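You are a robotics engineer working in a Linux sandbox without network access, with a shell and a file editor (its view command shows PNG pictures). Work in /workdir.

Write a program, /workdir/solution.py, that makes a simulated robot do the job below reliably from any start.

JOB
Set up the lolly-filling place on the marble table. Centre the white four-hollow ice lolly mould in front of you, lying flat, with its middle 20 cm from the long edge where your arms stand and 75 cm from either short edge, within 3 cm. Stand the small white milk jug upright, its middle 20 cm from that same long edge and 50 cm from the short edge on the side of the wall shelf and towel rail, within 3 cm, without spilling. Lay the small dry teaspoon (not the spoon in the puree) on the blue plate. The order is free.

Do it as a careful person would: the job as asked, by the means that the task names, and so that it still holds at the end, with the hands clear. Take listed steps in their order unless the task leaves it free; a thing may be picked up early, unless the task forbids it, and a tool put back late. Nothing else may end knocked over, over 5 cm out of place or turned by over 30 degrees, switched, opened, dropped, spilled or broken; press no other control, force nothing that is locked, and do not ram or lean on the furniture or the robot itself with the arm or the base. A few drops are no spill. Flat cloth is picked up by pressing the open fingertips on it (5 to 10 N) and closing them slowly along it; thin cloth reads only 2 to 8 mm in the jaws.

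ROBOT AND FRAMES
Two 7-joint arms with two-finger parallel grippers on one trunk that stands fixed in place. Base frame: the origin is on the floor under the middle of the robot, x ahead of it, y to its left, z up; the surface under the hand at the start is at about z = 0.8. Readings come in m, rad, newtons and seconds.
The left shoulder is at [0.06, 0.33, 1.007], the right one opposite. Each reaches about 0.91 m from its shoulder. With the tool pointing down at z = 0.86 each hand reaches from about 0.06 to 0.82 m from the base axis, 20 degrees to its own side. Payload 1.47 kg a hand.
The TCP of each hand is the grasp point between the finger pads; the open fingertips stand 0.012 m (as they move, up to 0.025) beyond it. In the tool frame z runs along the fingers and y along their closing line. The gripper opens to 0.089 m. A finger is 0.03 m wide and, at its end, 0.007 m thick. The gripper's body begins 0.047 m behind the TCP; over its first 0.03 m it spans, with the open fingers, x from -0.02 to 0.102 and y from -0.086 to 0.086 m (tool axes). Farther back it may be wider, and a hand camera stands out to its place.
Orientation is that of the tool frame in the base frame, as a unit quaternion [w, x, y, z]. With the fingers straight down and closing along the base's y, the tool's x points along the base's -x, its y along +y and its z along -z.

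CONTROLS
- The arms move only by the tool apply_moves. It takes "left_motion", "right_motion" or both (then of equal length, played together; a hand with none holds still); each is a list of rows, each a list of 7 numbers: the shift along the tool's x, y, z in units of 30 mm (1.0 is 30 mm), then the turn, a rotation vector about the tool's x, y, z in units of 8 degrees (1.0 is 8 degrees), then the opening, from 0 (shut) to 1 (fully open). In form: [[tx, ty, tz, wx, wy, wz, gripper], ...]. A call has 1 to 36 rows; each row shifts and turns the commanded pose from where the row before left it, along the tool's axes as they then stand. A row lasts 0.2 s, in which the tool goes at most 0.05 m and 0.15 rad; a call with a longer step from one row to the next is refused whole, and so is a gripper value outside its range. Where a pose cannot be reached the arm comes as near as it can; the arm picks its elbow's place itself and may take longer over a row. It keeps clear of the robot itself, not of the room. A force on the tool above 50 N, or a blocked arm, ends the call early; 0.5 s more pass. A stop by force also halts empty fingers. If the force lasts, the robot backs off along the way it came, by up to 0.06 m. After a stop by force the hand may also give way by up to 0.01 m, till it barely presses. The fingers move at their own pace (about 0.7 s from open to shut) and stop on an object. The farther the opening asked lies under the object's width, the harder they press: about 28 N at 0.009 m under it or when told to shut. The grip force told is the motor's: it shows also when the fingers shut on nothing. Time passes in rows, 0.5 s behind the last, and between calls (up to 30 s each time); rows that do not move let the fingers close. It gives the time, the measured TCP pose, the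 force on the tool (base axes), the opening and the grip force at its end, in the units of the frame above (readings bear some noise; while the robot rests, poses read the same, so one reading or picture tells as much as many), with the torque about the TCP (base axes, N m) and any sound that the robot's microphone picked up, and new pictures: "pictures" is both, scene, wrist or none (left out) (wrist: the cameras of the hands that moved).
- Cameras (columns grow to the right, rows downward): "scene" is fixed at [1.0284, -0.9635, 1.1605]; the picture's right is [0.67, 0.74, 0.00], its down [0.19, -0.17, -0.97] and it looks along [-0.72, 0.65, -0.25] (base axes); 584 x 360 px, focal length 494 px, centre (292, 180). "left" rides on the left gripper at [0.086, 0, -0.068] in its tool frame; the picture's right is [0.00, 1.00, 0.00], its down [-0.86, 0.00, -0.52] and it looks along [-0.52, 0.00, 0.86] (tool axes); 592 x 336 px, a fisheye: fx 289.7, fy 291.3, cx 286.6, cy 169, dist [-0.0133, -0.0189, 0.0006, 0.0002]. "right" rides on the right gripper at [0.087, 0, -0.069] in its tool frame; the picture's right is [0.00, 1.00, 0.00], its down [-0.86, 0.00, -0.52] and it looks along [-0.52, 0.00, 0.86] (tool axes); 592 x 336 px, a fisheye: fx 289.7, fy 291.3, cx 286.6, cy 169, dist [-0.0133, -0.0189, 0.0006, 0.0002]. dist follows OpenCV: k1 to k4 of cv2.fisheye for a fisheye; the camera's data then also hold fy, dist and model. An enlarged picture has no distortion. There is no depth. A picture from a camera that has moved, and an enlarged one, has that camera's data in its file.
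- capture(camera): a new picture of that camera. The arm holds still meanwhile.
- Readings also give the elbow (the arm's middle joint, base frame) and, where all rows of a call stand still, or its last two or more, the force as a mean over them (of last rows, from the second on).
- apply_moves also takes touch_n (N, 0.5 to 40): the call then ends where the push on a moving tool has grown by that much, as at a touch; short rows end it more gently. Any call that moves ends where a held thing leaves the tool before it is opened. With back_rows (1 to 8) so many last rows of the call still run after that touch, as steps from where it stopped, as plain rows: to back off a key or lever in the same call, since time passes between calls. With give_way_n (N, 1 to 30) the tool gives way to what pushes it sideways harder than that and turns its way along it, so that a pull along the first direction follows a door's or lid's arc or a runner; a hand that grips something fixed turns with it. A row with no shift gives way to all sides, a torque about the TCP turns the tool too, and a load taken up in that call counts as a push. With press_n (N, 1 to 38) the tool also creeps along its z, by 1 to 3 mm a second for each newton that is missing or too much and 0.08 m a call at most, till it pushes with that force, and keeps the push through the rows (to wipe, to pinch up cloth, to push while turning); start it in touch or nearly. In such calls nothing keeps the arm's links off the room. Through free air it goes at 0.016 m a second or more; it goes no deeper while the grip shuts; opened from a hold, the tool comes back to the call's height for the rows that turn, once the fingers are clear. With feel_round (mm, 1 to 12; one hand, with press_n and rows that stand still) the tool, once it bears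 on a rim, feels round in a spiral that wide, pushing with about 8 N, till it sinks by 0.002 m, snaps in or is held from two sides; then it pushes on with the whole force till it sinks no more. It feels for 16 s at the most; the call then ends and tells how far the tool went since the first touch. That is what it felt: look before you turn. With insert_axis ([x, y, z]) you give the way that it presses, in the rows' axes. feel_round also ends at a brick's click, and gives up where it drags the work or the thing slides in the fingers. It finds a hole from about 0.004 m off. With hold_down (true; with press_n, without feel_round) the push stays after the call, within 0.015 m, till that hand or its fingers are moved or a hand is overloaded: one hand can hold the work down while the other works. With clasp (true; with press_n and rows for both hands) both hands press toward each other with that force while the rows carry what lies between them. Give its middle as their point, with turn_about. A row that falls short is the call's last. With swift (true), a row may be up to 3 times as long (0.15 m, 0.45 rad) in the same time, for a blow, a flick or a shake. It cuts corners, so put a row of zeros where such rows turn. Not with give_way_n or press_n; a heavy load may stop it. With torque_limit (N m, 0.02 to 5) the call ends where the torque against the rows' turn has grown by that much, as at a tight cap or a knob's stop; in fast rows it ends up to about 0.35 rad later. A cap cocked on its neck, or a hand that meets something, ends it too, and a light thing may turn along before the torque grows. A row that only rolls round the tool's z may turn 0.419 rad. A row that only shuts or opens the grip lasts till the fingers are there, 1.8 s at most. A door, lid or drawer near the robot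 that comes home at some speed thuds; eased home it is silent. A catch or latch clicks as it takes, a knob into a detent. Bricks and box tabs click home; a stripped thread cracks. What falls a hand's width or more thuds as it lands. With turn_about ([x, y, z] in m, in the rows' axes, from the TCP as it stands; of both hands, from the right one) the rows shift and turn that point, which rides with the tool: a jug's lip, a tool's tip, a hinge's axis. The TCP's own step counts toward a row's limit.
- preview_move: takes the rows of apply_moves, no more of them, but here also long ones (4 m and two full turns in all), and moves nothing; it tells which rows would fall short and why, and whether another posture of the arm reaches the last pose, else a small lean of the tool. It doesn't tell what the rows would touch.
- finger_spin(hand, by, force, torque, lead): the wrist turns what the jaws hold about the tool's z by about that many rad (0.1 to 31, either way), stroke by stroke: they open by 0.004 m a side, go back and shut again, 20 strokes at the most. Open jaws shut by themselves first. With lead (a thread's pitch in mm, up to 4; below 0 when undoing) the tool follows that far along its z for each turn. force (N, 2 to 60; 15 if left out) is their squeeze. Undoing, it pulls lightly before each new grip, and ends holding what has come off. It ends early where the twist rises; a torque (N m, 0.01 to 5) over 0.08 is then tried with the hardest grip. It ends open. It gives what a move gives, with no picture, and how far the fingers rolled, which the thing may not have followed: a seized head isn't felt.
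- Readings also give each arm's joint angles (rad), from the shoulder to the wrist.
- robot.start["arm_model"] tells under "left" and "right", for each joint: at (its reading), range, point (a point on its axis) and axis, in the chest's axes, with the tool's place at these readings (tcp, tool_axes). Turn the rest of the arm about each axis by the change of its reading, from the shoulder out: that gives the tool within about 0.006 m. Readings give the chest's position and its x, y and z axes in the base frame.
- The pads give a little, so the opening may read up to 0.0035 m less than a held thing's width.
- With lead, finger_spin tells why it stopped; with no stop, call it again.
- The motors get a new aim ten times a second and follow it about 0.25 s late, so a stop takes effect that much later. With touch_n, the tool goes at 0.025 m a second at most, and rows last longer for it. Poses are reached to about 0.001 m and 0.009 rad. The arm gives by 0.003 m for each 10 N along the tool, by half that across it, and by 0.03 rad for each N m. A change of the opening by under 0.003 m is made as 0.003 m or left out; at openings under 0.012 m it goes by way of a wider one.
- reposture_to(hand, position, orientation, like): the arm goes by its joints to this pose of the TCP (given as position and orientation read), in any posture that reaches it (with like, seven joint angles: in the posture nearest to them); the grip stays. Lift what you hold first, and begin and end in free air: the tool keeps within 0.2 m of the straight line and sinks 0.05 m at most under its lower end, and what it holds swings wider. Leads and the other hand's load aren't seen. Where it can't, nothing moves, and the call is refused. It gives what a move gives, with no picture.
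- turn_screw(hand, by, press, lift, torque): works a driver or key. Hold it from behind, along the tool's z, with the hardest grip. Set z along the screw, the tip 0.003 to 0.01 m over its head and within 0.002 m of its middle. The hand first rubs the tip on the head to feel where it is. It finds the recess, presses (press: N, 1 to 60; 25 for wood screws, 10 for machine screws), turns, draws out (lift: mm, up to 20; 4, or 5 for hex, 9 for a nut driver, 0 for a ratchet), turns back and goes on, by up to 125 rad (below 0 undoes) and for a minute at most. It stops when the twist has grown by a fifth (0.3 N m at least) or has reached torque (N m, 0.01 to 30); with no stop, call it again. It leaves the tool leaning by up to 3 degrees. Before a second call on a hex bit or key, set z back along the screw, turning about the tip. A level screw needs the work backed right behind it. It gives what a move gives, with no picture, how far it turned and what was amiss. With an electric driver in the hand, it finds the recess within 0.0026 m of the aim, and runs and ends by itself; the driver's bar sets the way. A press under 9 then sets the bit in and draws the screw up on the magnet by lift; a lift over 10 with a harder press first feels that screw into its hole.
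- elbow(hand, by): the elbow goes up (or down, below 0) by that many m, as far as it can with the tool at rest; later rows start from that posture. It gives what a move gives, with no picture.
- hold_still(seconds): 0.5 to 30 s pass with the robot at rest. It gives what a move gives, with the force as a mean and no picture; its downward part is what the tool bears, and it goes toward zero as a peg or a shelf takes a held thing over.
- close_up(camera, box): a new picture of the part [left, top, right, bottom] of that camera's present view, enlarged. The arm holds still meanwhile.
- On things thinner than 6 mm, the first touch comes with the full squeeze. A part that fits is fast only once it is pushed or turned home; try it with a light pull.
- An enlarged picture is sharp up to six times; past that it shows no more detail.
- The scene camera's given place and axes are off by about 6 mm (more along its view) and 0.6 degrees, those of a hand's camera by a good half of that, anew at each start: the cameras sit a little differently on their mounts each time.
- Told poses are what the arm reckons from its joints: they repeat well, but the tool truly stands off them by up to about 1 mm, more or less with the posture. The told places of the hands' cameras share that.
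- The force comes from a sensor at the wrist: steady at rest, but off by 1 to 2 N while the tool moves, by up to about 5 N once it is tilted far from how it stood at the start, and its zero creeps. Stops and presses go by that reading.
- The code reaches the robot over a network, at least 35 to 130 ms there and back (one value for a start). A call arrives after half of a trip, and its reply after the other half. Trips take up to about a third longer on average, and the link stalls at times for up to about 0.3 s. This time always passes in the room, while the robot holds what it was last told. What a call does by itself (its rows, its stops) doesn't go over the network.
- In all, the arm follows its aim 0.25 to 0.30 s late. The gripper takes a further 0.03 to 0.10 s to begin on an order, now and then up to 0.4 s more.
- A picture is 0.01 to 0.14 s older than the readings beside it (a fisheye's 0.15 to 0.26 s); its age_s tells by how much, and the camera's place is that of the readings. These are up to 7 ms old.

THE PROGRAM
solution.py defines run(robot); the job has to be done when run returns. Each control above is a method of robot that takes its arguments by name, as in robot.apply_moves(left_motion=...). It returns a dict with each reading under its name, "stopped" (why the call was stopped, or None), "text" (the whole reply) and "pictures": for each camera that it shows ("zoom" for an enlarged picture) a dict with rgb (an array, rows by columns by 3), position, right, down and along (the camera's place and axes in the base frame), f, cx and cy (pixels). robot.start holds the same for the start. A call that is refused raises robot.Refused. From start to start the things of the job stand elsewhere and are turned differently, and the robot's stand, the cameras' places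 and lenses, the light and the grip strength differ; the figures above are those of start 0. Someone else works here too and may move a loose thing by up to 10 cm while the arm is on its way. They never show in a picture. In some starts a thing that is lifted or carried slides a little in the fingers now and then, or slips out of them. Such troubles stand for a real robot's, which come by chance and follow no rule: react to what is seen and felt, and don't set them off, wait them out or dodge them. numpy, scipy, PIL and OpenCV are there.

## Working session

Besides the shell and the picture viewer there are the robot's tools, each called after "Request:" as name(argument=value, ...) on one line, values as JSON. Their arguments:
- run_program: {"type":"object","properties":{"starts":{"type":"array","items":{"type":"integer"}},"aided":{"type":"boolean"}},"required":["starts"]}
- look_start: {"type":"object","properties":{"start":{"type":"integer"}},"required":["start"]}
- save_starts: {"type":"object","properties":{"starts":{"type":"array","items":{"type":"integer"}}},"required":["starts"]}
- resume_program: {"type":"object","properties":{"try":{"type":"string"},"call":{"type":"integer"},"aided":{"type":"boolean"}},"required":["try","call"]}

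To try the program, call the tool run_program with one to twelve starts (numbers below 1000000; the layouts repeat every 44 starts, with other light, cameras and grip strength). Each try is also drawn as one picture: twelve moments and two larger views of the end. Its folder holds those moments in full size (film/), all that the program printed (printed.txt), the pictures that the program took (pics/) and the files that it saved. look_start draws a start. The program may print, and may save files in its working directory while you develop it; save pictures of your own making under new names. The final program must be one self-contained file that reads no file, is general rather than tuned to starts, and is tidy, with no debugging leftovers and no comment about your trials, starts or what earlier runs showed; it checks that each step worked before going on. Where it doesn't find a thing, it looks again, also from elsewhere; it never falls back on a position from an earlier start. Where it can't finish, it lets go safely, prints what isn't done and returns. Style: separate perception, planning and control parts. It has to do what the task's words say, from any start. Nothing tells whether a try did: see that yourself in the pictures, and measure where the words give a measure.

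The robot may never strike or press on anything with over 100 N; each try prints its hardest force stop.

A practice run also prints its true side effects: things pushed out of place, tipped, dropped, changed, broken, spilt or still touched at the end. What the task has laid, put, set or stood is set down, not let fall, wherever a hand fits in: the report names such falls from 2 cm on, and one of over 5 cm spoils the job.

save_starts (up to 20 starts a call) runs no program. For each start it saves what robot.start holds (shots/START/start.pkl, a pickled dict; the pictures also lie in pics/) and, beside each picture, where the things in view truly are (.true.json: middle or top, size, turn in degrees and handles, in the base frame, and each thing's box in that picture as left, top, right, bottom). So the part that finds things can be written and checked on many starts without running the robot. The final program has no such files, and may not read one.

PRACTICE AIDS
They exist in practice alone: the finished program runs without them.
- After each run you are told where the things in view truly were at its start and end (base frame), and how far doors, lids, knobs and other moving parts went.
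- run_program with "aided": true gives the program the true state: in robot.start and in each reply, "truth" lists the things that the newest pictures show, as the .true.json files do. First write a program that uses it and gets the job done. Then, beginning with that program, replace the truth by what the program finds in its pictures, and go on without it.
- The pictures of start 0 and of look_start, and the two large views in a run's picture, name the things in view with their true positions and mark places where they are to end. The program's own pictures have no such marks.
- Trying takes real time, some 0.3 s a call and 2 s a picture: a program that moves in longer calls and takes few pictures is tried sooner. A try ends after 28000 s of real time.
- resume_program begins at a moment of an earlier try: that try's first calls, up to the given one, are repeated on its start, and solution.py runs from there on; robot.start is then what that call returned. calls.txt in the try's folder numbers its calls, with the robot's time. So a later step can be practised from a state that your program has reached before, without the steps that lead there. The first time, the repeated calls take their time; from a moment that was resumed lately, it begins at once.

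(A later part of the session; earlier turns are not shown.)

```bash
cd /workdir && cat dev/show.py && python3 dev/show.py 028_start93:43,45,46,47 && cat src/g_control.py src/h_job.py
```

```text
import sys,glob,os,cv2,numpy as np
sys.path.insert(0,'/workdir/dev'); from mont import mont
ims=[]
for a in sys.argv[1:]:
    run,ns=a.split(':'); 
    fs=[f for f in sorted(glob.glob(f'/workdir/runs/{run}/pics/*.png')) if not os.path.basename(f).startswith('000')]
    # map look number -> picture (dev captures for the truth are not looks)
    order=[]
    for l in open(f'/workdir/runs/{run}/trace.txt'):
        if l.startswith('  look'): order.append(int(l.split()[1]))
        if l.startswith('>>>   truth'): order.append(None)
    for n in ns.split(','):
        im=cv2.imread(fs[order.index(int(n))])[...,::-1].copy(); cv2.putText(im,f'{run} {n}',(70,20),0,0.5,(255,0,0)); ims.append(im)
mont(ims,'/workdir/v.png',2,800)

# ======================================================================================
# Control
# ======================================================================================

FULL_OPENING = 0.089
ROW_TIME, ROW_SHIFT, ROW_TURN, MOST_ROWS = 0.2, 0.03, np.radians(8), 36


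class Setback(Exception):
    """A step did not work; the hand withdraws and the thing is looked at anew."""


def row_between(a, b):
    """The shift and turn from one pose to the next, in the axes and units of apply_moves."""
    turn = Rotation.from_matrix(a.axes.T @ b.axes).as_rotvec()
    return np.r_[a.axes.T @ (b.p - a.p) / ROW_SHIFT, turn / ROW_TURN]


class Arm:
    """One arm's moves, grip and camera. It keeps the newest readings."""

    def __init__(self, robot, side):
        self.robot, self.side = robot, side
        self.reply = robot.start
        self.asked_opening = FULL_OPENING
        self.mount = np.zeros(6)

    def reading(self, name):
        return self.reply[f"{self.side}_{name}"]

    @property
    def pose(self):
        return Pose.from_reading(self.reading("position"), self.reading("orientation"))

    def is_at(self, goal):
        return norm(self.pose.p - goal.p) < 0.005 and norm(self.pose.axes - goal.axes) < 0.06

    def _play(self, rows, touch=None, press=None):
        rows = [[*map(float, row), float(self.asked_opening / FULL_OPENING)] for row in rows]
        options = {name: force for name, force in (("touch_n", touch), ("press_n", press)) if force}
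        self.reply = self.robot.apply_moves(**{f"{self.side}_motion": rows}, **options)
        return self.reply["stopped"]

    def follow(self, poses, speed, touch=None, press=None):
        """Go through the poses, easing in and out; gives the reason if the move was stopped."""
        here = self.pose
        middle = azimuth(self.side, here.p) + SIDES[self.side] * self.reading("joint angles")[6]
        knots = [[*here.p, middle + wrap(here.heading - middle), *here.lean]]
        for pose in poses:
            outward = azimuth(self.side, pose.p)
            knots.append([*pose.p, outward + wrap(pose.heading - outward), *pose.lean])
        knots = np.array(knots)
        steps = np.diff(knots, axis=0)
        turns = np.abs(steps[:, 3]) + np.linalg.norm(steps[:, 4:], axis=1)
        times = np.maximum(np.linalg.norm(steps[:, :3], axis=1) / speed, turns / min(0.65, 7 * speed))
        clock = np.r_[0, np.cumsum(times + 1e-6)] / ROW_TIME
        calls = int(np.ceil(clock[-1] / (MOST_ROWS - 4)))
        share = clock[-1] / calls
        count = int(np.ceil(share)) + (0 if speed < 0.015 else 3)
        pace = np.minimum(np.minimum(np.arange(count) + 1, count - np.arange(count)), 1 if speed < 0.015 else 4)
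        for call in range(calls):
            moments = share * (call + np.r_[0, np.cumsum(pace)] / pace.sum())
            states = np.array([np.interp(moments, clock, column) for column in knots.T]).T
            way = [Pose(state[:3], state[3], state[4:]) for state in states]
            if self._play(map(row_between, way, way[1:]), touch, press):
                break
        return self.reply["stopped"]

    def move(self, goal, speed, touch=None):
        return self.follow([goal], speed, touch)

    def travel(self, goal, opening):
        """Go through free air, over everything on the table; tells whether the goal was reached."""
        self.asked_opening = opening
        for _ in range(2):
            if norm(self.pose.p - goal.p) < 0.001 and self.is_at(goal):
                break
            if self.move(goal, 0.2):
                self.move(self.pose.raised(0.03), 0.05)
                return False
            self._raise_elbow()
            if self.is_at(goal):
                break
        return self.is_at(goal)

    def _raise_elbow(self):
        """Turning the wrist swings the elbow sideways. Swung farther than the turn accounts for, it
        could bring the forearm against the trunk."""
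        outward = azimuth(self.side, self.pose.p)
        swing = turned((self.reading("elbow") - shoulder(self.side))[:2], -outward)[1]
        if abs(swing) > 0.08 + 0.06 * abs(wrap(self.pose.heading - outward)):
            with suppress(self.robot.Refused):
                self.reply = self.robot.elbow(hand=self.side, by=0.1)

    def grip(self, opening):
        self.asked_opening = opening
        self._play(np.zeros((5, 6)))

    def touch_down(self, depth, force):
        """Sink gently, by the depth at most; tells whether something was touched."""
        return bool(self.move(self.pose.raised(-depth), 0.008, force))

    def look(self):
        picture = self.robot.capture(camera=self.side)["pictures"][self.side]
        return View(picture, self.side, self.pose, self.reading("opening"), self.mount)


class Hand:
    """One arm taking, carrying and setting down one thing. Each step raises Setback if it fails."""

    def __init__(self, arm, grasp):
        self.arm, self.handling, self.grasp = arm, grasp.handling, grasp

    @property
    def holds(self):
        least, most = self.handling.width
        return least < self.arm.reading("opening") < most and self.arm.asked_opening == self.handling.squeeze

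    def sink_to(self, height):
        goal = self.grasp.pose.raised(self.grasp.floor + height)
        clear = height >= self.handling.looks[0]
        if self.arm.move(goal, 0.08 if clear else 0.025, None if clear else 4.0) or not self.arm.is_at(goal):
            raise Setback("the hand did not get down to it")

    def take(self):
        """Go down and grip. Fingers astride a rim stay above it, so that they can't get hold of it."""
        if self.grasp.astride:
            self._lower(self.grasp.pose.raised(self.grasp.floor + 0.0015), 0.008)
        elif self.handling.depth > 0:
            self._lower(self.grasp.pose, 0.02)
        else:
            self._feel_for_floor()
        self.arm.grip(self.handling.squeeze)
        if not self.holds:
            raise Setback(f"the jaws closed to {1000 * self.arm.reading('opening'):.0f} mm, which is not its width")

    def _lower(self, goal, speed):
        self.arm.move(goal, speed, 4.0)
        if self.arm.pose.p[2] > goal.p[2] + 0.005:
            raise Setback("the fingers met something on the way down")

    def _feel_for_floor(self):
        """Bring the fingertips just over what the thing lies on. A hand that leans sideways has one
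        finger higher, so it closes most of the way and sinks again."""
        self._touch_and_ease_off(self.arm.pose.p[2] - self.grasp.pose.p[2] + 0.005)
        if abs(self.grasp.pose.axes[2, 1]) > 0.08:
            self.arm.grip(0.013)
            self._touch_and_ease_off(0.008)

    def _touch_and_ease_off(self, depth):
        if not self.arm.touch_down(depth, 3.0):
            raise Setback("the fingertips did not find the table")
        self.arm.move(self.arm.pose.raised(0.001), 0.01)

    def carry(self, poses):
        """Lift the thing and take it along the poses."""
        lifted = self.arm.pose
        lifted = lifted.raised(max(poses[0].p[2] - lifted.p[2], 0.004))
        self._go([lifted], 0.03, None)
        self._go(poses[1:], self.handling.speed, self.handling.guard)

    def _go(self, poses, speed, guard):
        stopped = self.arm.follow(poses, speed, guard)
        if not self.holds or "left the tool" in (stopped or ""):
            raise Setback("it slipped out of the fingers")
        if stopped or not self.arm.is_at(poses[-1]):
            raise Setback("the carry was stopped short")

    def shift(self, by):
        self._go([replace(self.arm.pose, p=self.arm.pose.p + [*by, 0.0])], 0.06, None)

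    def let_go(self):
        """Set down whatever is still held, open the jaws and rise clear."""
        if self.holds:
            self.arm.touch_down(max(self.arm.pose.p[2] - self.grasp.pose.p[2], 0.0) + 0.006, 3.5)
        if self.arm.asked_opening != self.handling.opening:
            self.arm.grip(self.handling.opening)
        rise = self.grasp.pose.p[2] + HOVER - self.arm.pose.p[2]
        if rise > 0.005:
            self.arm.move(self.arm.pose.raised(rise), 0.08)


class ShutHand(Hand):
    """Shut fingers that press lightly on the teaspoon and draw it over the table."""

    def take(self):
        self._feel_for_floor()
        if self.arm.pose.p[2] > self.grasp.pose.p[2] + SPOON.height:
            raise Setback("the fingers met something on the way down")

    def carry(self, poses):
        end = poses[-1].raised(self.arm.pose.p[2] - poses[-1].p[2])
        if self.arm.follow([end], self.handling.speed, press=3.5):
            raise Setback("the slide was stopped short")

# ======================================================================================
# The job
# ======================================================================================

ORDER = (SPOON, MOULD, JUG)
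GOALS = {SPOON: "the teaspoon is not on the blue plate", MOULD: "the mould is not at its place",
         JUG: "the jug is not at its place"}
SURVEY_SHIFTS = ((0.0, 0.0, 0.0), (0.03, 0.08, -0.05))
ROUNDS, GOES_PER_ROUND = 3, 12


class Job:
    def __init__(self, robot):
        self.arms = {side: Arm(robot, side) for side in SIDES}
        self.scene = None
        self.survey_shifts = itertools.cycle(SURVEY_SHIFTS)
        self.failures = {shape: Failures() for shape in ORDER}

    # ---- looking ----

    def park(self, *sides):
        for side in sides:
            self.arms[side].travel(parking_pose(side), FULL_OPENING)

    def arm_alone(self, side):
        """An arm, once the other one is out of its way."""
        self.park(*(other for other in SIDES if other != side))
        return self.arms[side]

    def gather(self, poses_for):
        views = []
        for side in SIDES:
            arm = self.arm_alone(side)
            for pose in poses_for(side):
                arm.travel(pose, FULL_OPENING)
                views.append(arm.look())
        return views

    def find_frame(self, views):
        """Find the table and calibrate the hand cameras on it."""
        table, clarity = find_table(views)
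        if clarity > 0.25:
            for side, mount in Scene(table).calibrate(views).items():
                self.arms[side].mount = mount
            self.scene = Scene(find_table(views)[0])

    def survey(self):
        """Look over the whole table, and again from other spots if anything is missing."""
        for shift in itertools.islice(self.survey_shifts, len(SURVEY_SHIFTS)):
            views = self.gather(lambda side: survey_poses(side, shift))
            if self.scene is None:
                self.find_frame(views)
            if self.scene is not None:
                self.scene.take_stock(views)
                if len(self.scene.places) == len(ORDER) + 1:
                    return

    def look_for(self, shape, arm):
        """Find a thing from above; failing that from several sides, then all over the table."""
        if self.scene.find_near(shape, [arm.look()], SURE_MATCH):
            return
        print(f"{shape.name}: not made out from above, looking from other sides")
        views = []
        for pose in viewing_poses(arm.side, self.scene.places[shape].xy):
            arm.travel(pose, FULL_OPENING)
            views.append(arm.look())
        if len(views) < 2 or not self.scene.find_near(shape, views, LIKELY_MATCH, 0.18):
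            self.survey()

    def check_all(self):
        """Look once more at where everything now stands."""
        views = self.gather(lambda side: survey_poses(side)[:2])
        if not all(shape in self.scene.places and self.scene.find_near(shape, views, LIKELY_MATCH)
                   for shape in (PLATE, *ORDER)):
            self.survey()

    # ---- moving things ----

    def can_plan(self, shape):
        return shape in self.scene.places and (shape is not SPOON or PLATE in self.scene.places)

    def aim(self, transfer):
        """Hover over a thing and look. Gives the transfer with its grasp set right, or None if it must
        be planned anew. After two looks that disagree, it goes by the newer one."""
        shape, grasp, believed = transfer.shape, transfer.grasp, self.scene.places[transfer.shape]
        arm, hover, failures = self.arm_alone(grasp.side), grasp.pose.raised(HOVER), self.failures[shape]
        if not arm.travel(hover, grasp.handling.opening):
            failures.note(grasp, 3.0)
            return None
        if failures.unsettled < 2:
            self.look_for(shape, arm)
        if not self.can_plan(shape) or not believed.agrees(self.scene.places[shape], 0.012, 0.012, 0.12):
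            failures.unsettled += 1
            return None
        failures.unsettled = 0
        grasp = replace(grasp, pose=grasp.pose.carried(believed, self.scene.places[shape]))
        if not arm.is_at(hover):
            self.arm_alone(grasp.side).travel(grasp.pose.raised(HOVER), grasp.handling.opening)
        return replace(transfer, grasp=grasp)

    def bring(self, transfer):
        """One go at a transfer. It ends with the hand empty and the thing seen anew."""
        shape, grasp, source = transfer.shape, transfer.grasp, self.scene.places[transfer.shape]
        arm, failures, taken = self.arms[grasp.side], self.failures[shape], False
        hand = (ShutHand if grasp.handling is SLIDING else Hand)(arm, grasp)
        try:
            for height in hand.handling.looks:
                hand.sink_to(height)
                if not self.scene.is_unmoved(shape, arm.look()):
                    raise Setback("it does not show where it was")
            hand.take()
            taken = True
            hand.carry([grasp.pose.carried(source, place).raised(lift) for place, lift in transfer.route])
            if shape is SPOON and transfer.final:
                self.centre_over_plate(hand)
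        except Setback as setback:
            print(f"{shape.name}: {setback}")
            failures.note(grasp, 0.05 if taken else 0.25)
        finally:
            hand.let_go()
        failures.missed = [] if taken else [*failures.missed, grasp.spot]
        turn = arm.pose.heading - grasp.pose.heading
        under_hand = arm.pose.p[:2] + turned(source.xy - grasp.pose.p[:2], turn)
        self.scene.places[shape] = Place(under_hand, wrap(source.yaw + turn))
        self.look_for(shape, arm)
        if shape is SPOON and is_done(self.scene, shape):
            self.look_for(PLATE, self.arm_alone(arm.side))

    def centre_over_plate(self, hand):
        believed = self.scene.places[PLATE]
        if not self.scene.find_near(PLATE, [hand.arm.look()], LIKELY_MATCH):
            raise Setback("the plate does not show under it")
        offset = self.scene.places[PLATE].xy - believed.xy
        if norm(offset) > 0.01:
            hand.shift(offset)

    def move_things(self):
        """Do one transfer after another, until each thing is in place or has had its goes."""
        goes = Counter()
        while True:
            shapes = [shape for shape in ORDER
                      if goes[shape] < GOES_PER_ROUND and self.can_plan(shape) and not is_done(self.scene, shape)]
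            transfer = plan_next(self.scene, shapes, self.failures)
            if transfer is None:
                return
            goes[transfer.shape] += 1
            transfer = self.aim(transfer)
            if transfer is not None:
                self.bring(transfer)

    def work(self):
        for _ in range(ROUNDS):
            self.survey()
            if self.scene is None:
                return
            self.move_things()
            self.check_all()
            if not self.undone():
                return

    def undone(self):
        return [GOALS[shape] for shape in ORDER if self.scene is None or not is_done(self.scene, shape)]


def run(robot):
    job = Job(robot)
    try:
        job.work()
    except robot.Refused as refusal:
        print(f"Stopped, since a move was refused: {refusal}")
    with suppress(robot.Refused):
        job.park(*SIDES)
    undone = job.undone()
    print("Not done: " + "; ".join(undone) + "." if undone else "The mould, the jug and the teaspoon are in place.")
```

View /workdir/v.png

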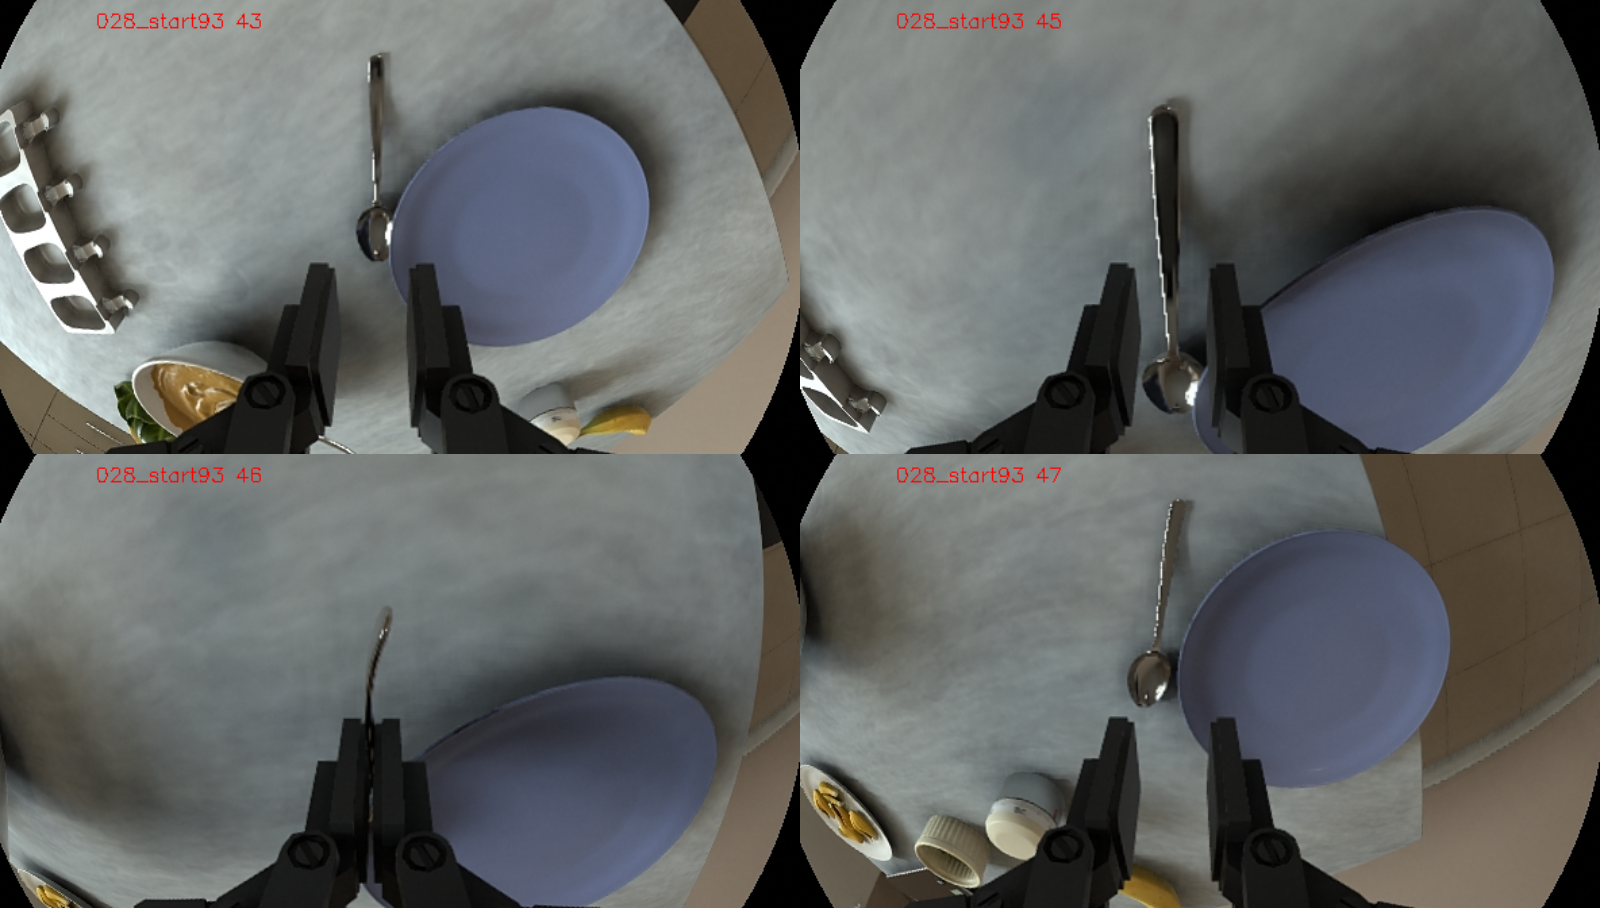

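```bash
cd /workdir && cat src/f_plan.py
```

```text
# ======================================================================================
# Planning
# ======================================================================================

HOVER = 0.14          # height over a grasp from which the hand looks, comes and goes
FULL_STRETCH = 0.632  # the farthest that the wrist goes from the shoulder
WRIST_TURN = 2.55     # how far the hand may turn from pointing its camera away from the shoulder
CAMERA_DIP = 25       # the most that the hand may lean its camera toward the table, in degrees
MAP_NOISE = 0.012     # heights up to this may be no more than a shadow
OVERFLY = 0.035       # things up to this height may be carried over; higher ones are gone round
SLIDE = 0.04          # how far the teaspoon is drawn over the table to free it from a neighbour


@dataclass(frozen=True)
class Spot:
    """A point on a thing to grip it by, and the most that the hand may lean there, in degrees."""
    xy: tuple
    cost: float = 0.0
    pitch: int = 0   # along the thing
    roll: int = 0    # across it


@dataclass(frozen=True)
class Handling:
    """How a thing is taken and carried. The hand's heading lies along the thing's x axis."""
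    spots: tuple
    opening: float    # of the jaws on the way down
    squeeze: float    # the opening asked for the grip
    width: tuple      # what the jaws may read when they hold it
    depth: float      # height of the fingertips in the grip; 0 is found by touch
    looks: tuple      # heights over the grasp at which the aim is checked
    lift: float       # clearance under it on the way
    speed: float
    guard: float = None   # the push that stops a carry
    bases: tuple = ()     # the things that it may be taken off


HANDLING = {
    SPOON: Handling(spots=(Spot((0.008, 0), 0.0, 25, 30), Spot((-0.012, 0), 0.3), Spot((-0.03, 0), 0.6)),
                    opening=0.022, squeeze=0.0, width=(0.0012, 0.013), depth=0.0,
                    looks=(0.06, 0.02), lift=0.010, speed=0.10, bases=(PLATE, MOULD)),
    MOULD: Handling(spots=(Spot((0, 0), 0.0, 45, 12), Spot((0, -0.06), 1.0, 45, 9), Spot((0, 0.06), 1.0, 45, 9)),
                    opening=0.040, squeeze=0.0, width=(0.010, 0.030), depth=0.012,
                    looks=(0.07, 0.028), lift=0.014, speed=0.08),
    JUG: Handling(spots=(Spot((0, 0), 0.0, 15),),
                  opening=0.089, squeeze=0.05, width=(0.055, 0.075), depth=0.075,
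                  looks=(0.075, 0.045), lift=0.014, speed=0.025, guard=4.0),
}
SLIDING = Handling(spots=(Spot((0.053, 0), 0.0, 25), Spot((-0.07, 0), 0.3)),
                   opening=0.0, squeeze=0.0, width=(0.0, 0.0), depth=0.0,
                   looks=(), lift=0.0, speed=0.015)


@dataclass(frozen=True)
class Grasp:
    handling: Handling
    side: str
    flip: float     # the hand's heading against the thing's x axis
    spot: Spot
    pose: Pose      # as if the thing lay on the bare table
    floor: float    # the height of what it may lie on
    astride: bool   # whether the rim of that may come between the fingers
    cost: float


class Failures:
    """What has gone wrong with one thing so far; the ways of gripping that failed get dearer."""

    def __init__(self):
        self.penalties = Counter()
        self.missed = []   # the spots tried in vain since it was last got hold of
        self.unsettled = 0   # the looks in a row that each put it somewhere else

    def note(self, grasp, penalty):
        self.penalties[grasp.side, grasp.flip, grasp.spot] += penalty

    def cost(self, side, flip, spot):
        return self.penalties[side, flip, spot] + 0.2 * self.missed.count(spot)


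@dataclass(frozen=True)
class Transfer:
    shape: Shape
    grasp: Grasp
    route: list     # (place, lift) from where the thing lies to where it is set down
    final: bool     # whether that is its goal, rather than a spot for the other hand to take over
    cost: float


def azimuth(side, position):
    offset = position[..., :2] - shoulder(side)[:2]
    return np.arctan2(offset[..., 1], offset[..., 0])


def stretch(side, position, fingers):
    """The wrist's distance from the shoulder, for TCP positions and the fingers' direction."""
    back = shoulder(side) - (position - 0.247 * fingers)
    along = back @ fingers
    return np.hypot(np.linalg.norm(back - along[..., None] * fingers, axis=-1) - 0.076, along)


def within_reach(side, pose, spare=0.0):
    """Whether the arm reaches a pose, and the hover above it; pose.p may be many positions."""
    fingers = pose.axes[:, 2]
    far = np.maximum(stretch(side, pose.p, fingers), stretch(side, pose.raised(HOVER).p, fingers))
    return (far < FULL_STRETCH - spare) & (np.abs(wrap(pose.heading - azimuth(side, pose.p))) < WRIST_TURN)


def hand_points(pose, opening):
    """Points on the hand's underside, as x, y and height; first come six on each fingertip."""
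    half, tip = opening / 2, fingertip_reach(opening)
    tips = [(x, sign * y, tip) for sign in (-1, 1) for x in (-0.015, 0, 0.015) for y in (half, half + 0.007)]
    links = [(x, sign * (half + 0.032), tip - 0.03) for x in (-0.02, 0, 0.02) for sign in (-1, 1)]
    body = [(x, y, -0.029) for x, y in box_points(-0.02, 0.102, -0.04, 0.04, 0.02)]
    housing = [(x, y, -0.045) for x, y in box_points(-0.035, 0.035, -0.08, 0.08, 0.025)]
    wrist = [(x, y, z) for x, y in ellipse((0, 0), 0.05, 0.055)[:-1:12] for z in (-0.10, -0.15)]
    return pose.p - [0, 0, TABLE_Z] + np.array(tips + links + body + housing + wrist) @ pose.axes.T


def intrusion(scene, heights, points):
    """How far the deepest of some points lies under the top of what stands there."""
    return float((scene.grid.sample(heights, points[:, :2], 0) - points[:, 2]).max())


def room_around(scene, shape, xy):
    """How far these points are from the table's edges and from everything but the given thing."""
    bare = scene.on_table(scene.grid.xy) & (scene.heights(shape) < MAP_NOISE)
    return scene.grid.sample(ndimage.distance_transform_edt(bare) * scene.grid.cell, xy)


def grasp_pose(handling, xy, heading, pitch, roll):
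    pose = Pose(np.zeros(3), heading, turned(np.radians([pitch, roll]), heading))
    drop = np.abs(pose.axes[2, :2]) @ [0.015, handling.opening / 2 + 0.007]
    tips = np.r_[xy, TABLE_Z + max(handling.depth + drop / 2, drop)]
    return replace(pose, p=tips - fingertip_reach(handling.opening) * pose.axes[:, 2])


def leans(spot):
    """The (cost, pitch, roll) of the ways that the hand may lean at a spot, cheapest first."""
    return sorted((0.02 * abs(pitch) + 0.07 * abs(roll) + 0.003 * roll ** 2, pitch, roll)
                  for pitch in range(-min(spot.pitch, CAMERA_DIP), spot.pitch + 1, 5)
                  for roll in range(-spot.roll, spot.roll + 1, 3))


def grasp_options(scene, shape, handling, failures):
    """For each arm and each way round, the best grasp that it reaches with the hand clear."""
    place, heights = scene.places[shape], scene.heights(shape)
    floors = sum(scene.cover(base) * base.height for base in handling.bases) + np.zeros(scene.grid.shape)
    inside = ndimage.minimum_filter(floors, 5)
    for side, flip in itertools.product(SIDES, (0.0, np.pi)):
        options = []
        for spot in handling.spots:
            xy = place.point(spot.xy)
            for cost, pitch, roll in leans(spot):
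                pose = grasp_pose(handling, xy, place.yaw + flip, pitch, roll)
                if not within_reach(side, pose):
                    continue
                fingertips = hand_points(pose, handling.opening)[:12, :2].reshape(2, 6, 2)
                floor = float(scene.grid.sample(floors, fingertips, 0).max())
                if intrusion(scene, heights, hand_points(pose.raised(floor), handling.opening)) < MAP_NOISE:
                    step = floor - float(scene.grid.sample(floors, xy[None], 0)[0])
                    twist = abs(wrap(pose.heading - azimuth(side, pose.p)))
                    cost += spot.cost + 0.05 * twist + 20 * floor + 60 * step + failures.cost(side, flip, spot)
                    astride = scene.grid.sample(inside, fingertips, 0).max(1).min() < floor
                    options.append(Grasp(handling, side, flip, spot, pose, floor, astride, cost))
                    break
        if options:
            yield min(options, key=lambda grasp: grasp.cost)


def goal_point(scene, shape):
    """Where a thing's middle is to be. The wall shelf and towel rail are on the robot's right."""
    if shape is SPOON:
        return scene.places[PLATE].xy
    return scene.table.point((0.20, 0.0 if shape is MOULD else 0.50 - TABLE_LENGTH / 2))


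def is_done(scene, shape):
    if shape not in scene.places or (shape is SPOON and PLATE not in scene.places):
        return False
    middle = scene.places[shape].point((shape.middle / 2, 0.0))
    return norm(middle - goal_point(scene, shape)) < (0.028 if shape is SPOON else 0.013)


def goal_places(scene, shape):
    """The (place, cost) options at a thing's goal. The goal comes half way between the middle of its
    body and that of its whole outline; the mould is best laid square to the table's edge."""
    first = scene.table.yaw if shape is MOULD else scene.places[shape].yaw
    for step in range(24):
        yaw = first + step * np.pi / 12
        askew = shape is MOULD and step % 12 != 0
        yield Place(goal_point(scene, shape) - shape.middle / 2 * unit(yaw), yaw), 1.0 * askew


class RouteMap:
    """The cheapest ways to carry a gripped thing over a lattice of shifts and turns. They keep low
    and over bare table where they can, so that a thing that slips comes to no harm."""
    STEP, TURN = 0.02, np.pi / 12

    def __init__(self, scene, shape, grasp):
        self.scene, self.shape, self.grasp = scene, shape, grasp
        self.source, self.handling = scene.places[shape], grasp.handling
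        hand = hand_points(grasp.pose, self.handling.opening)
        outline = shape.footprint[::3 if len(shape.footprint) > 200 else 1]
        self.load = np.vstack([np.c_[outline, np.zeros(len(outline))],
                               np.c_[self.source.local(hand[:, :2]), hand[:, 2]]])

        self.heights = np.where(scene.on_table(scene.grid.xy), scene.heights(shape), OVERFLY + 0.01)
        widened = ndimage.maximum_filter(self.heights, 7)
        self.tall = np.where(widened > OVERFLY, widened, 0.0)
        self.low = np.where(ndimage.maximum_filter(self.heights, 15) > OVERFLY, 0.0, widened)

        cells = np.floor((self.source.xy - scene.grid.low) / self.STEP)
        self.lattice = Grid(self.source.xy - cells * self.STEP, scene.grid.xy[-1, -1], self.STEP)
        self.turns = self.TURN * np.arange(-12, 13)
        self._spread()

    def _obstruction(self, xy, yaw):
        """The height to be cleared at these places, and how many points run into something tall."""
        at = xy[..., None, :] + turned(self.load[:, :2], yaw)
        low, tall = (self.scene.grid.sample(image, at, 0) - self.load[:, 2] for image in (self.low, self.tall))
        return low.max(-1).clip(0), (tall > self.handling.lift).sum(-1)

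    def _toll(self, turn, overlap_allowed):
        """The cost of a metre's way at each lattice point, with the thing turned so far."""
        pose = self.grasp.pose.carried(self.source, Place(np.zeros(2), self.source.yaw + turn))
        pose = replace(pose, p=pose.p + np.dstack([self.lattice.xy, np.zeros(self.lattice.shape)]))
        distance = np.linalg.norm(pose.p[..., :2] - shoulder(self.grasp.side)[:2], axis=-1)
        usable = within_reach(self.grasp.side, pose, -0.004) & self.scene.on_table(self.lattice.xy)
        height, overlap = np.zeros((2, *self.lattice.shape))
        height[usable], overlap[usable] = self._obstruction(self.lattice.xy[usable], self.source.yaw + turn)
        toll = (height / 0.008) ** 2 + 5 * (overlap > 0) + overlap + 100 * (0.24 - distance).clip(0)
        return np.where(usable & (overlap <= overlap_allowed), 1 + toll / 2 + blur(toll, 1.5) / 2, np.inf)

    def _spread(self):
        _, overlap = self._obstruction(self.source.xy, self.source.yaw)
        toll = np.array([self._toll(turn, overlap + 4) for turn in self.turns])
        self.nodes = np.arange(toll.size).reshape(toll.shape)
        starts, ends, costs = [], [], []
        for step in list(itertools.product((-1, 0, 1), repeat=3))[14:]:
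            here, there = (tuple(slice(max(0, sign * s), n + min(0, sign * s)) for s, n in zip(step, toll.shape))
                           for sign in (-1, 1))
            length = norm(np.multiply(step, [self.TURN * self.shape.radius, self.STEP, self.STEP]))
            cost = length * (toll[here] + toll[there]) / 2
            open_way = np.isfinite(cost)
            starts.append(self.nodes[here][open_way])
            ends.append(self.nodes[there][open_way])
            costs.append(cost[open_way])
        starts, ends, costs = map(np.concatenate, (starts, ends, costs))
        graph = sparse.csr_matrix((costs, (starts, ends)), (toll.size, toll.size))
        self.costs, self.before = dijkstra(graph, False, self._node(self.source), return_predecessors=True)

    def _node(self, place):
        turn = np.abs(self.turns - wrap(place.yaw - self.source.yaw)).argmin()
        cell = np.clip(np.rint(self.lattice.index(place.xy)).astype(int), 0, np.array(self.lattice.shape) - 1)
        return self.nodes[(turn, *cell)]

    def _has_room(self, place, heights, floor):
        points = np.c_[place.point(self.load[:, :2]), self.load[:, 2] + floor]
        return intrusion(self.scene, heights, points) < MAP_NOISE + 0.004

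    def to_goal(self):
        """The best transfer straight to the thing's goal, or None."""
        heights = self.scene.heights(self.shape, *([PLATE] if self.shape is SPOON else []))
        options = [(self.costs[self._node(place)] + extra, place)
                   for place, extra in goal_places(self.scene, self.shape)
                   if self._has_room(place, heights, 0.005 if self.shape is SPOON else 0.0)]
        cost, place = min(options, key=lambda option: option[0], default=(np.inf, None))
        return self._transfer(place, True, cost) if np.isfinite(cost) else None

    def to_handover(self):
        """The best transfer to an open spot from which an upright hand can go on to the goal, or None."""
        goal, xy = goal_point(self.scene, self.shape), self.lattice.xy
        down = np.array([0.0, 0.0, -1.0])
        spots = np.dstack([xy, np.full(self.lattice.shape, self.grasp.pose.p[2] + HOVER)])
        handy = np.zeros(self.lattice.shape, bool)
        for side in SIDES:
            if stretch(side, np.r_[goal, spots[0, 0, 2]], down) < FULL_STRETCH:
                handy |= stretch(side, spots, down) < FULL_STRETCH - 0.04
        room = room_around(self.scene, self.shape, xy) - self.shape.radius
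        usable = handy & (room > 0.015) & (np.linalg.norm(xy - self.source.xy, axis=-1) > 0.06)
        onward = 2.5 + np.linalg.norm(xy - goal, axis=-1) + 10 * (0.06 - room).clip(0)
        costs = self.costs.reshape(self.nodes.shape) + np.where(usable, onward, np.inf)
        turn, *cell = np.unravel_index(costs.argmin(), costs.shape)
        if not np.isfinite(costs.min()):
            return None
        place = Place(xy[tuple(cell)].astype(float), self.source.yaw + self.turns[turn])
        return self._transfer(place, False, costs.min())

    def _transfer(self, target, final, cost):
        return Transfer(self.shape, self.grasp, self._route(target), final, self.grasp.cost + cost)

    def _route(self, target):
        steps, node = [], self._node(target)
        while node >= 0:
            turn, *cell = np.unravel_index(node, self.nodes.shape)
            steps.append([*self.lattice.xy[tuple(cell)], self.source.yaw + self.turns[turn]])
            node = self.before[node]
        steps[0] = [*target.xy, steps[0][2] + wrap(target.yaw - steps[0][2])]
        steps = np.array([[*self.source.xy, self.source.yaw]] + steps[-2:0:-1] + steps[:1])
        for _ in range(3):
            steps[1:-1] = (steps[:-2] + 2 * steps[1:-1] + steps[2:]) / 4
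        height, overlap = np.array([self._obstruction(step[:2], step[2]) for step in steps], float).T
        lifts = ndimage.maximum_filter1d(height, 3) + self.handling.lift * np.where(overlap > 12, 0.4, 1.0)
        return [(Place(step[:2], step[2]), lift) for step, lift in zip(steps, lifts)]


def plan_slide(scene, failures):
    """A way to draw the teaspoon toward open table with shut fingers on one of its ends, or None."""
    source = scene.places[SPOON]
    targets = [Place(source.xy + SLIDE * unit(step * np.pi / 6), source.yaw) for step in range(12)]
    room = room_around(scene, SPOON, np.array([target.point(SPOON.footprint) for target in targets]))
    options = []
    for grasp in grasp_options(scene, SPOON, SLIDING, failures):
        hides_it = grasp.spot.xy[0] * np.cos(grasp.flip) > 0
        for target, gain in zip(targets, room.clip(0, SLIDE).mean(1) / SLIDE):
            if within_reach(grasp.side, grasp.pose.carried(source, target)):
                cost = grasp.cost + 0.5 * hides_it - 5 * gain
                options.append(Transfer(SPOON, grasp, [(source, 0.0), (target, 0.0)], False, cost))
    return min(options, key=lambda transfer: transfer.cost, default=None)


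def plan_transfer(scene, shape, failures):
    """The best way to bring a thing to its goal or nearer to it, or None. A teaspoon that can't be
    gripped, or was missed twice running, is slid clear first."""
    best = None
    for grasp in sorted(grasp_options(scene, shape, HANDLING[shape], failures), key=lambda grasp: grasp.cost):
        if best and grasp.cost > best.grasp.cost + (1.0 if best.final else 2.0):
            break
        routes = RouteMap(scene, shape, grasp)
        for transfer in (routes.to_goal(), routes.to_handover()):
            if transfer and (best is None or transfer.cost < best.cost):
                best = transfer
    if shape is SPOON and (best is None or len(failures.missed) % 3 == 2):
        return plan_slide(scene, failures) or best
    return best


def goes_over_things(scene, transfer):
    """Whether a transfer passes over something that the thing is neither lying on nor meant for."""
    heights = scene.heights(transfer.shape, PLATE)
    under = [scene.grid.sample(heights, place.point(transfer.shape.footprint), 0).max() for place, _ in transfer.route]
    return max(under) > max(under[0], MAP_NOISE)


def plan_next(scene, shapes, failures):
    """The transfer to do next, or None. A thing that has no clear way waits for those that have."""
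    first = None
    for shape in shapes:
        transfer = plan_transfer(scene, shape, failures[shape])
        if transfer and not goes_over_things(scene, transfer):
            return transfer
        first = first or transfer
    return first


def camera_pose(position, heading, lean):
    pose = Pose(np.zeros(3), np.radians(heading), np.radians(lean) * unit(np.radians(heading)))
    return replace(pose, p=np.array(position) - pose.axes @ [0.086, 0.0, -0.068])


def survey_poses(side, shift=(0.0, 0.0, 0.0)):
    """Poses from which an arm sees its half of the table; the first two show the near part."""
    s = SIDES[side]
    stations = [((0.34, 0.20, 1.22), -90, 25), ((0.42, 0.12, 1.30), 0, 20), ((0.62, 0.10, 1.30), 0, 31),
                ((0.72, 0.42, 1.27), 0, 34), ((0.58, 0.30, 1.17), 90, 12), ((0.42, 0.55, 1.30), 0, 20)]
    return [camera_pose(np.add(position, shift) * [1, s, 1], heading * s, lean) for position, heading, lean in stations]


def viewing_poses(side, xy):
    """Poses that show one spot of the table from three sides."""
    outward = azimuth(side, xy)
    for turn in (-1.3, 0.0, 1.3):
        for lean in np.radians(np.arange(0, 45, 5)):
            pose = Pose(np.zeros(3), outward + turn, lean * unit(outward))
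            pose = replace(pose, p=np.r_[xy, TABLE_Z] - 0.23 * pose.axes[:, 2])
            if stretch(side, pose.p, pose.axes[:, 2]) < FULL_STRETCH:
                yield pose
                break


def parking_pose(side):
    return Pose(np.array([0.33, 0.58 * SIDES[side], 1.10]), 0.7 * SIDES[side])
```

```bash
cd /workdir && cat src/b_shapes.py src/e_scene.py && cat dev/tail.py dev/build.sh
```

```text
# ======================================================================================
# The things' shapes
# ======================================================================================

def curve(corners, height, weight=1.0):
    """An edge that a camera sees from above: (height, points, normal angles, weights)."""
    corners = np.array(corners, float)
    run = np.r_[0, np.cumsum(np.linalg.norm(np.diff(corners, axis=0), axis=1))]
    at = np.linspace(0, run[-1], int(run[-1] / 0.0015) + 2)
    points = np.stack([np.interp(at, run, corners[:, k]) for k in (0, 1)], 1)
    step = np.diff(points, axis=0)
    return (height, (points[1:] + points[:-1]) / 2, np.arctan2(step[:, 0], -step[:, 1]),
            np.full(len(step), weight))


def mirrored(half):
    """The closed outline of a shape that is symmetric about its x axis."""
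    half = np.array(half, float)
    return np.vstack([half, half[::-1] * [1, -1], half[:1]])


def ellipse(centre, a, b):
    return centre + unit(np.linspace(0, 2 * np.pi, 73)).T * [a, b]


def box_points(x0, x1, y0, y1, step=0.008):
    xs, ys = (np.linspace(a, b, int(np.ceil((b - a) / step)) + 1) for a, b in ((x0, x1), (y0, y1)))
    return np.array(list(itertools.product(xs, ys)))


def disc_points(radius):
    inner = box_points(-radius, radius, -radius, radius)
    return np.vstack([inner[np.hypot(*inner.T) < radius], ellipse((0, 0), radius, radius)[::2]])


@dataclass(frozen=True, eq=False)
class Shape:
    """What is known of a thing, in its own frame. Each is symmetric about its x axis."""
    name: str
    edges: list             # curves that it is recognised by
    footprint: np.ndarray   # points that it covers
    height: float
    middle: float = 0.0           # x of the middle of its outline
    channels: tuple = ("grey",)   # the picture channels that show its edges
    tint: float = 0.0             # how much bluer it is than the marble
    telltale: tuple = None        # the one of its edges that look-alikes lack
    round: bool = False

    @property
    def radius(self):
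        return float(np.hypot(*self.footprint.T).max())


def mould_shape():
    """Origin in the middle of the block, x along the hollows and away from the stick tabs."""
    hollow = mirrored([(0.044, 0.003), (0.042, 0.010), (0.037, 0.0155), (0.030, 0.0188),
                       (0.015, 0.021), (0.0, 0.022), (-0.020, 0.0226), (-0.030, 0.0218),
                       (-0.037, 0.0185), (-0.0405, 0.012), (-0.0415, 0.003)])
    outline = [(0.048, 0.0), (0.048, 0.110), (0.046, 0.116), (0.040, 0.118), (-0.040, 0.118),
               (-0.046, 0.116), (-0.048, 0.110)]
    for y in (0.09, 0.03):
        outline += [(-0.048, y + 0.01), (-0.0437, y + 0.009), (-0.0437, y - 0.009), (-0.048, y - 0.01)]
    edges = [curve(mirrored(outline), 0.026)]
    for y in (-0.09, -0.03, 0.03, 0.09):
        edges += [curve(hollow + [0, y], 0.026), curve(ellipse((-0.076, y), 0.007, 0.0075), 0.020, 2)]
    footprint = np.vstack([box_points(-0.049, 0.049, -0.12, 0.12), box_points(-0.085, -0.055, -0.098, 0.098)])
    return Shape("mould", edges, footprint, 0.026, middle=-0.020)


def jug_shape():
    """Origin on the body's axis, x toward the handle."""
    angles = np.radians(np.arange(-180, 181, 5))
    radius = np.interp(np.abs(angles), np.radians([0, 135, 157, 170, 180]), [0.031, 0.031, 0.0328, 0.0365, 0.0386])
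    edges = [curve((unit(angles) * (radius - wall)).T, 0.099, weight) for wall, weight in ((0, 1), (0.0035, 0.6))]
    for y in (-0.0058, 0.0058):
        edges += [curve([(0.036, y), (0.060, y)], 0.082, 1.5), curve([(0.060, y), (0.072, y)], 0.070, 1.5)]
    footprint = np.vstack([disc_points(0.038), box_points(0.04, 0.077, -0.006, 0.006)])
    return Shape("jug", edges, footprint, 0.10, middle=0.019)


def spoon_shape():
    """Origin half way along, x toward the bowl."""
    bowl = curve(ellipse((0.048, 0), 0.022, 0.0143), 0.011, 1.5)
    edges = [bowl]
    for side in (-1, 1):
        edges += [curve([(0.025, 0.0028 * side), (0.015, 0.0018 * side), (-0.015, 0.0033 * side)], 0.011),
                  curve([(-0.015, 0.0033 * side), (-0.060, 0.0046 * side), (-0.067, 0.004 * side),
                         (-0.070, 0.0)], 0.004),
                  curve([(0.018, 0.013 * side), (-0.070, 0.014 * side)], 0.004, -0.5),
                  curve([(-0.078, 0.004 * side), (-0.110, 0.004 * side)], 0.004, -1.0),
                  curve([(0.078, 0.004 * side), (0.110, 0.004 * side)], 0.004, -1.0)]
    footprint = np.vstack([box_points(-0.07, 0.02, -0.004, 0.004), box_points(0.028, 0.07, -0.014, 0.014)])
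    return Shape("teaspoon", edges, footprint, 0.014, channels=("grey", "blue"), telltale=bowl)


def plate_shape():
    edges = [curve(ellipse((0, 0), 0.099, 0.099), 0.019)]
    return Shape("plate", edges, disc_points(0.1), 0.02, channels=("blue",), tint=0.2, round=True)


MOULD, JUG, SPOON, PLATE = mould_shape(), jug_shape(), spoon_shape(), plate_shape()


SURE_MATCH = 0.50     # the score from which one close picture settles where a thing is
LIKELY_MATCH = 0.33   # the same for several pictures from different sides


class Scene:
    """What is known of the table: its frame, where the job's things are, how high the rest stands."""

    def __init__(self, table):
        self.table = table
        self.places, self.scores, self.floors = {}, {}, {}
        self.grid = self._table_grid(0.004, 0.06)
        self.clutter = np.zeros(self.grid.shape)

    def _table_grid(self, cell, border):
        corners = self.table.point(box_points(0, WORK_DEPTH, -TABLE_LENGTH / 2, TABLE_LENGTH / 2, 2.0))
        return Grid(corners.min(0) - border, corners.max(0) + border, cell)

    def on_table(self, xy, margin=0.0):
        x, y = np.moveaxis(self.table.local(xy), -1, 0)
        return (x > margin) & (x < WORK_DEPTH) & (np.abs(y) < TABLE_LENGTH / 2 - margin)

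    def calibrate(self, views):
        grid = self._table_grid(0.003, 0.0)
        return calibrate_mounts(views, grid, self.on_table(grid.xy, 0.01))

    def take_stock(self, views):
        """Find the job's things anywhere within reach, and map everything else on the table."""
        self.clutter = measure_heights(views, self.grid, self.on_table(self.grid.xy, 0.02))
        self.places = {}
        grid = self._table_grid(0.0025, 0.1)
        distance = np.min([np.linalg.norm(grid.xy - shoulder(side)[:2], axis=-1) for side in SIDES], axis=0)
        allowed = self.on_table(grid.xy, 0.03) & (distance < ARM_REACH)
        for shape in (PLATE, MOULD, JUG, SPOON):
            if self._pick_match(shape, views, grid, allowed, LIKELY_MATCH):
                self._unclutter(shape)

    def _unclutter(self, shape):
        """Take a thing off the clutter map, with the low traces and specks that its shadow leaves."""
        self.clutter[self.cover(shape, 0.025) & (self.clutter < shape.height + 0.02)] = 0.0
        patches, _ = ndimage.label(self.clutter > 0)
        speck = (np.bincount(patches.ravel())[patches] < 80) & (self.clutter < 0.03)
        low = ndimage.maximum_filter(self.clutter, 5) < 0.012
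        self.clutter[self.cover(shape, 0.08) & (speck | low)] = 0.0

    def find_near(self, shape, views, least, radius=0.14):
        """Find a thing again around its last place; tells whether it was found."""
        return self._pick_match(shape, views, *self._window(shape, radius), least)

    def is_unmoved(self, shape, view):
        """Whether a picture from just above a thing still shows it at its place."""
        grid, allowed = self._window(shape, 0.13)
        matcher = Matcher(shape, [view], grid, self.floors[shape])
        score, place = matcher.refine(self.places[shape])
        rival, _ = matcher.candidates(allowed, 2)[0]
        convincing = score > max(rival - 0.1, 0.4 * self.scores[shape])
        return convincing and self.places[shape].agrees(place, 0.02, 0.006, 0.15)

    def _window(self, shape, radius):
        centre = self.places[shape].xy
        size = radius + shape.radius + 0.04
        grid = Grid(centre - size, centre + size, 0.002)
        return grid, (np.linalg.norm(grid.xy - centre, axis=-1) < radius) & self.on_table(grid.xy, 0.02)

    def _possible_floors(self, shape):
        """The heights that a thing may lie at, likeliest first; the teaspoon may have come down on a rim."""
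        if shape is not SPOON:
            return (0.0,)
        on_plate = ({SPOON, PLATE} <= set(self.places)
                    and norm(self.places[SPOON].xy - self.places[PLATE].xy) < PLATE.radius)
        return (0.007, 0.0, 0.014) if on_plate else (0.0, 0.007, 0.014)

    def _pick_match(self, shape, views, grid, allowed, least):
        """Note the candidate whose edges, colour and spot fit best, if they fit well enough."""
        candidates = []
        for rank, floor in enumerate(self._possible_floors(shape)):
            matcher = Matcher(shape, views, grid, floor)
            for score, place in matcher.candidates(allowed, 6):
                doubt = self._colour_misfit(shape, views, place) + 0.2 * self._share_taken(shape, place) + 0.015 * rank
                candidates.append((min(score, matcher.ceiling(place)) - doubt, place, floor))
            best = max(candidates, key=lambda candidate: candidate[0])
            if best[0] >= SURE_MATCH:
                break
        if best[0] >= least:
            self.scores[shape], self.places[shape], self.floors[shape] = best
        return best[0] >= least

    def _share_taken(self, shape, place):
        """How much of a place the mould or the jug already takes up; their rims can mimic a handle."""
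        taken = np.any([self.cover(other) for other in (MOULD, JUG) if other is not shape], axis=0)
        return self.grid.sample(taken.astype(float), place.point(shape.footprint), 0).mean()

    def _colour_misfit(self, shape, views, place):
        bare = self.on_table(self.grid.xy, 0.02) & ~self.cover(PLATE, 0.02) & (self.clutter == 0)
        bare = self.grid.xy[bare][::20]
        misfits = [0.0]
        for view in views:
            marble = view.values("blue", bare, 0.0)
            own = view.values("blue", place.point(shape.footprint), 0.7 * shape.height)
            if len(marble) > 20:
                misfits += list(np.abs(own - np.median(marble) - shape.tint))
        return max(np.mean(misfits) - 0.2, 0.0) * 2

    def cover(self, shape, margin=0.0):
        """The cells under a thing, or within a margin of it."""
        if shape not in self.places:
            return np.zeros(self.grid.shape, bool)
        free = np.ones(self.grid.shape, np.uint8)
        cells = np.rint(self.grid.index(self.places[shape].point(shape.footprint))).astype(int)
        free[tuple(np.clip(cells, 0, np.array(self.grid.shape) - 1).T)] = 0
        return cv2.distanceTransform(free, cv2.DIST_L2, 5) * self.grid.cell < margin + 0.006

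    def heights(self, *without):
        """How high things stand over each cell, leaving out the given ones."""
        others = [self.cover(shape) * shape.height for shape in self.places if shape not in without]
        return np.max([self.clutter, *others], axis=0)


# ---- dev tracing ----
import time as _t
_OUT=open('trace.txt','w')
def _say(*a): __builtins__['print'](*a,file=_OUT,flush=True) if isinstance(__builtins__,dict) else __builtins__.print(*a,file=_OUT,flush=True)
import builtins as _b
def print(*a): _b.print(*a); _say('>>>',*a)
np.set_printoptions(suppress=True,precision=4)
def _wrap(cls,name,f):
    old=getattr(cls,name)
    def new(s,*a,**k):
        r=old(s,*a,**k); f(s,r,*a,**k); return r
    setattr(cls,name,new)
_wrap(Arm,'follow',lambda s,r,poses,speed,touch=None,press=None:_say(s.side,'to',np.round(poses[-1].p,4),'v',speed,'t',touch,'err',s.pose.p-poses[-1].p,(r or '')[:60],s.reading('ft_force'),s.reading('opening'),'q7',s.reading('joint angles')[6],'elb',s.reading('elbow')[2],s.reading('elbow')[:2],s.reply['clock'],s.reply.get('sound','')))
_wrap(Arm,'grip',lambda s,r,w:_say('grip',w,s.reading('opening'),s.reading('ft_force')))
_N=[0]
def _lk(s,r): _N[0]+=1; _say('  look',_N[0],s.side)
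_wrap(Arm,'look',_lk)
_wrap(Scene,'_pick_match',lambda s,r,shape,views,*a:_say('  match',shape.name,len(views),r,shape in s.places and (round(float(s.scores[shape]),2),s.places[shape].xy,round(np.degrees(s.places[shape].yaw)),s.floors[shape])))
_wrap(Matcher,'candidates',lambda s,r,*a:_say('    cand',[(round(float(c[0]),2),np.round(c[1].xy,3).tolist(),round(np.degrees(c[1].yaw))) for c in r[:3]]))
_wrap(Scene,'is_unmoved',lambda s,r,shape,v:_say('  unmoved',r))
_wrap(Job,'bring',lambda s,r,*a:_say('== end of go'))
_pt=plan_transfer
def plan_transfer(scene,shape,f):
    P=_pt(scene,shape,f)
    _say('PLAN',shape.name,P and (P.grasp.side,round(P.grasp.flip,1),P.grasp.spot.xy,np.degrees(turned(P.grasp.pose.lean,-P.grasp.pose.heading)),'floor',P.grasp.floor,P.grasp.astride,round(float(P.grasp.cost),2),P.final,round(float(P.cost),2),P.route[-1][0].xy,round(np.degrees(P.route[-1][0].yaw)),max(l for _,l in P.route)))
    return P

_re=Arm._raise_elbow
def _re2(s):
    r=s.reply; e=s.reading('elbow'); _re(s)
    if s.reply is not r: _say('   ELBOW',e,'->',s.reading('elbow'),'q7',s.reading('joint angles')[6],[l for l in s.reply['text'].split('\n') if 'elbow' in l and '_elbow' not in l])
Arm._raise_elbow=_re2
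cd /workdir
python3 - <<'PY'
import glob
parts=[open(f).read().strip('\n') for f in sorted(glob.glob('src/[a-h]_*.py'))]
open('final.py','w').write('\n\n\n'.join(parts)+'\n')
PY
cp final.py solution.py; for f in "$@"; do cat dev/$f.py >> solution.py; done; python3 -c "import ast;ast.parse(open('solution.py').read())"; wc -l solution.py
```

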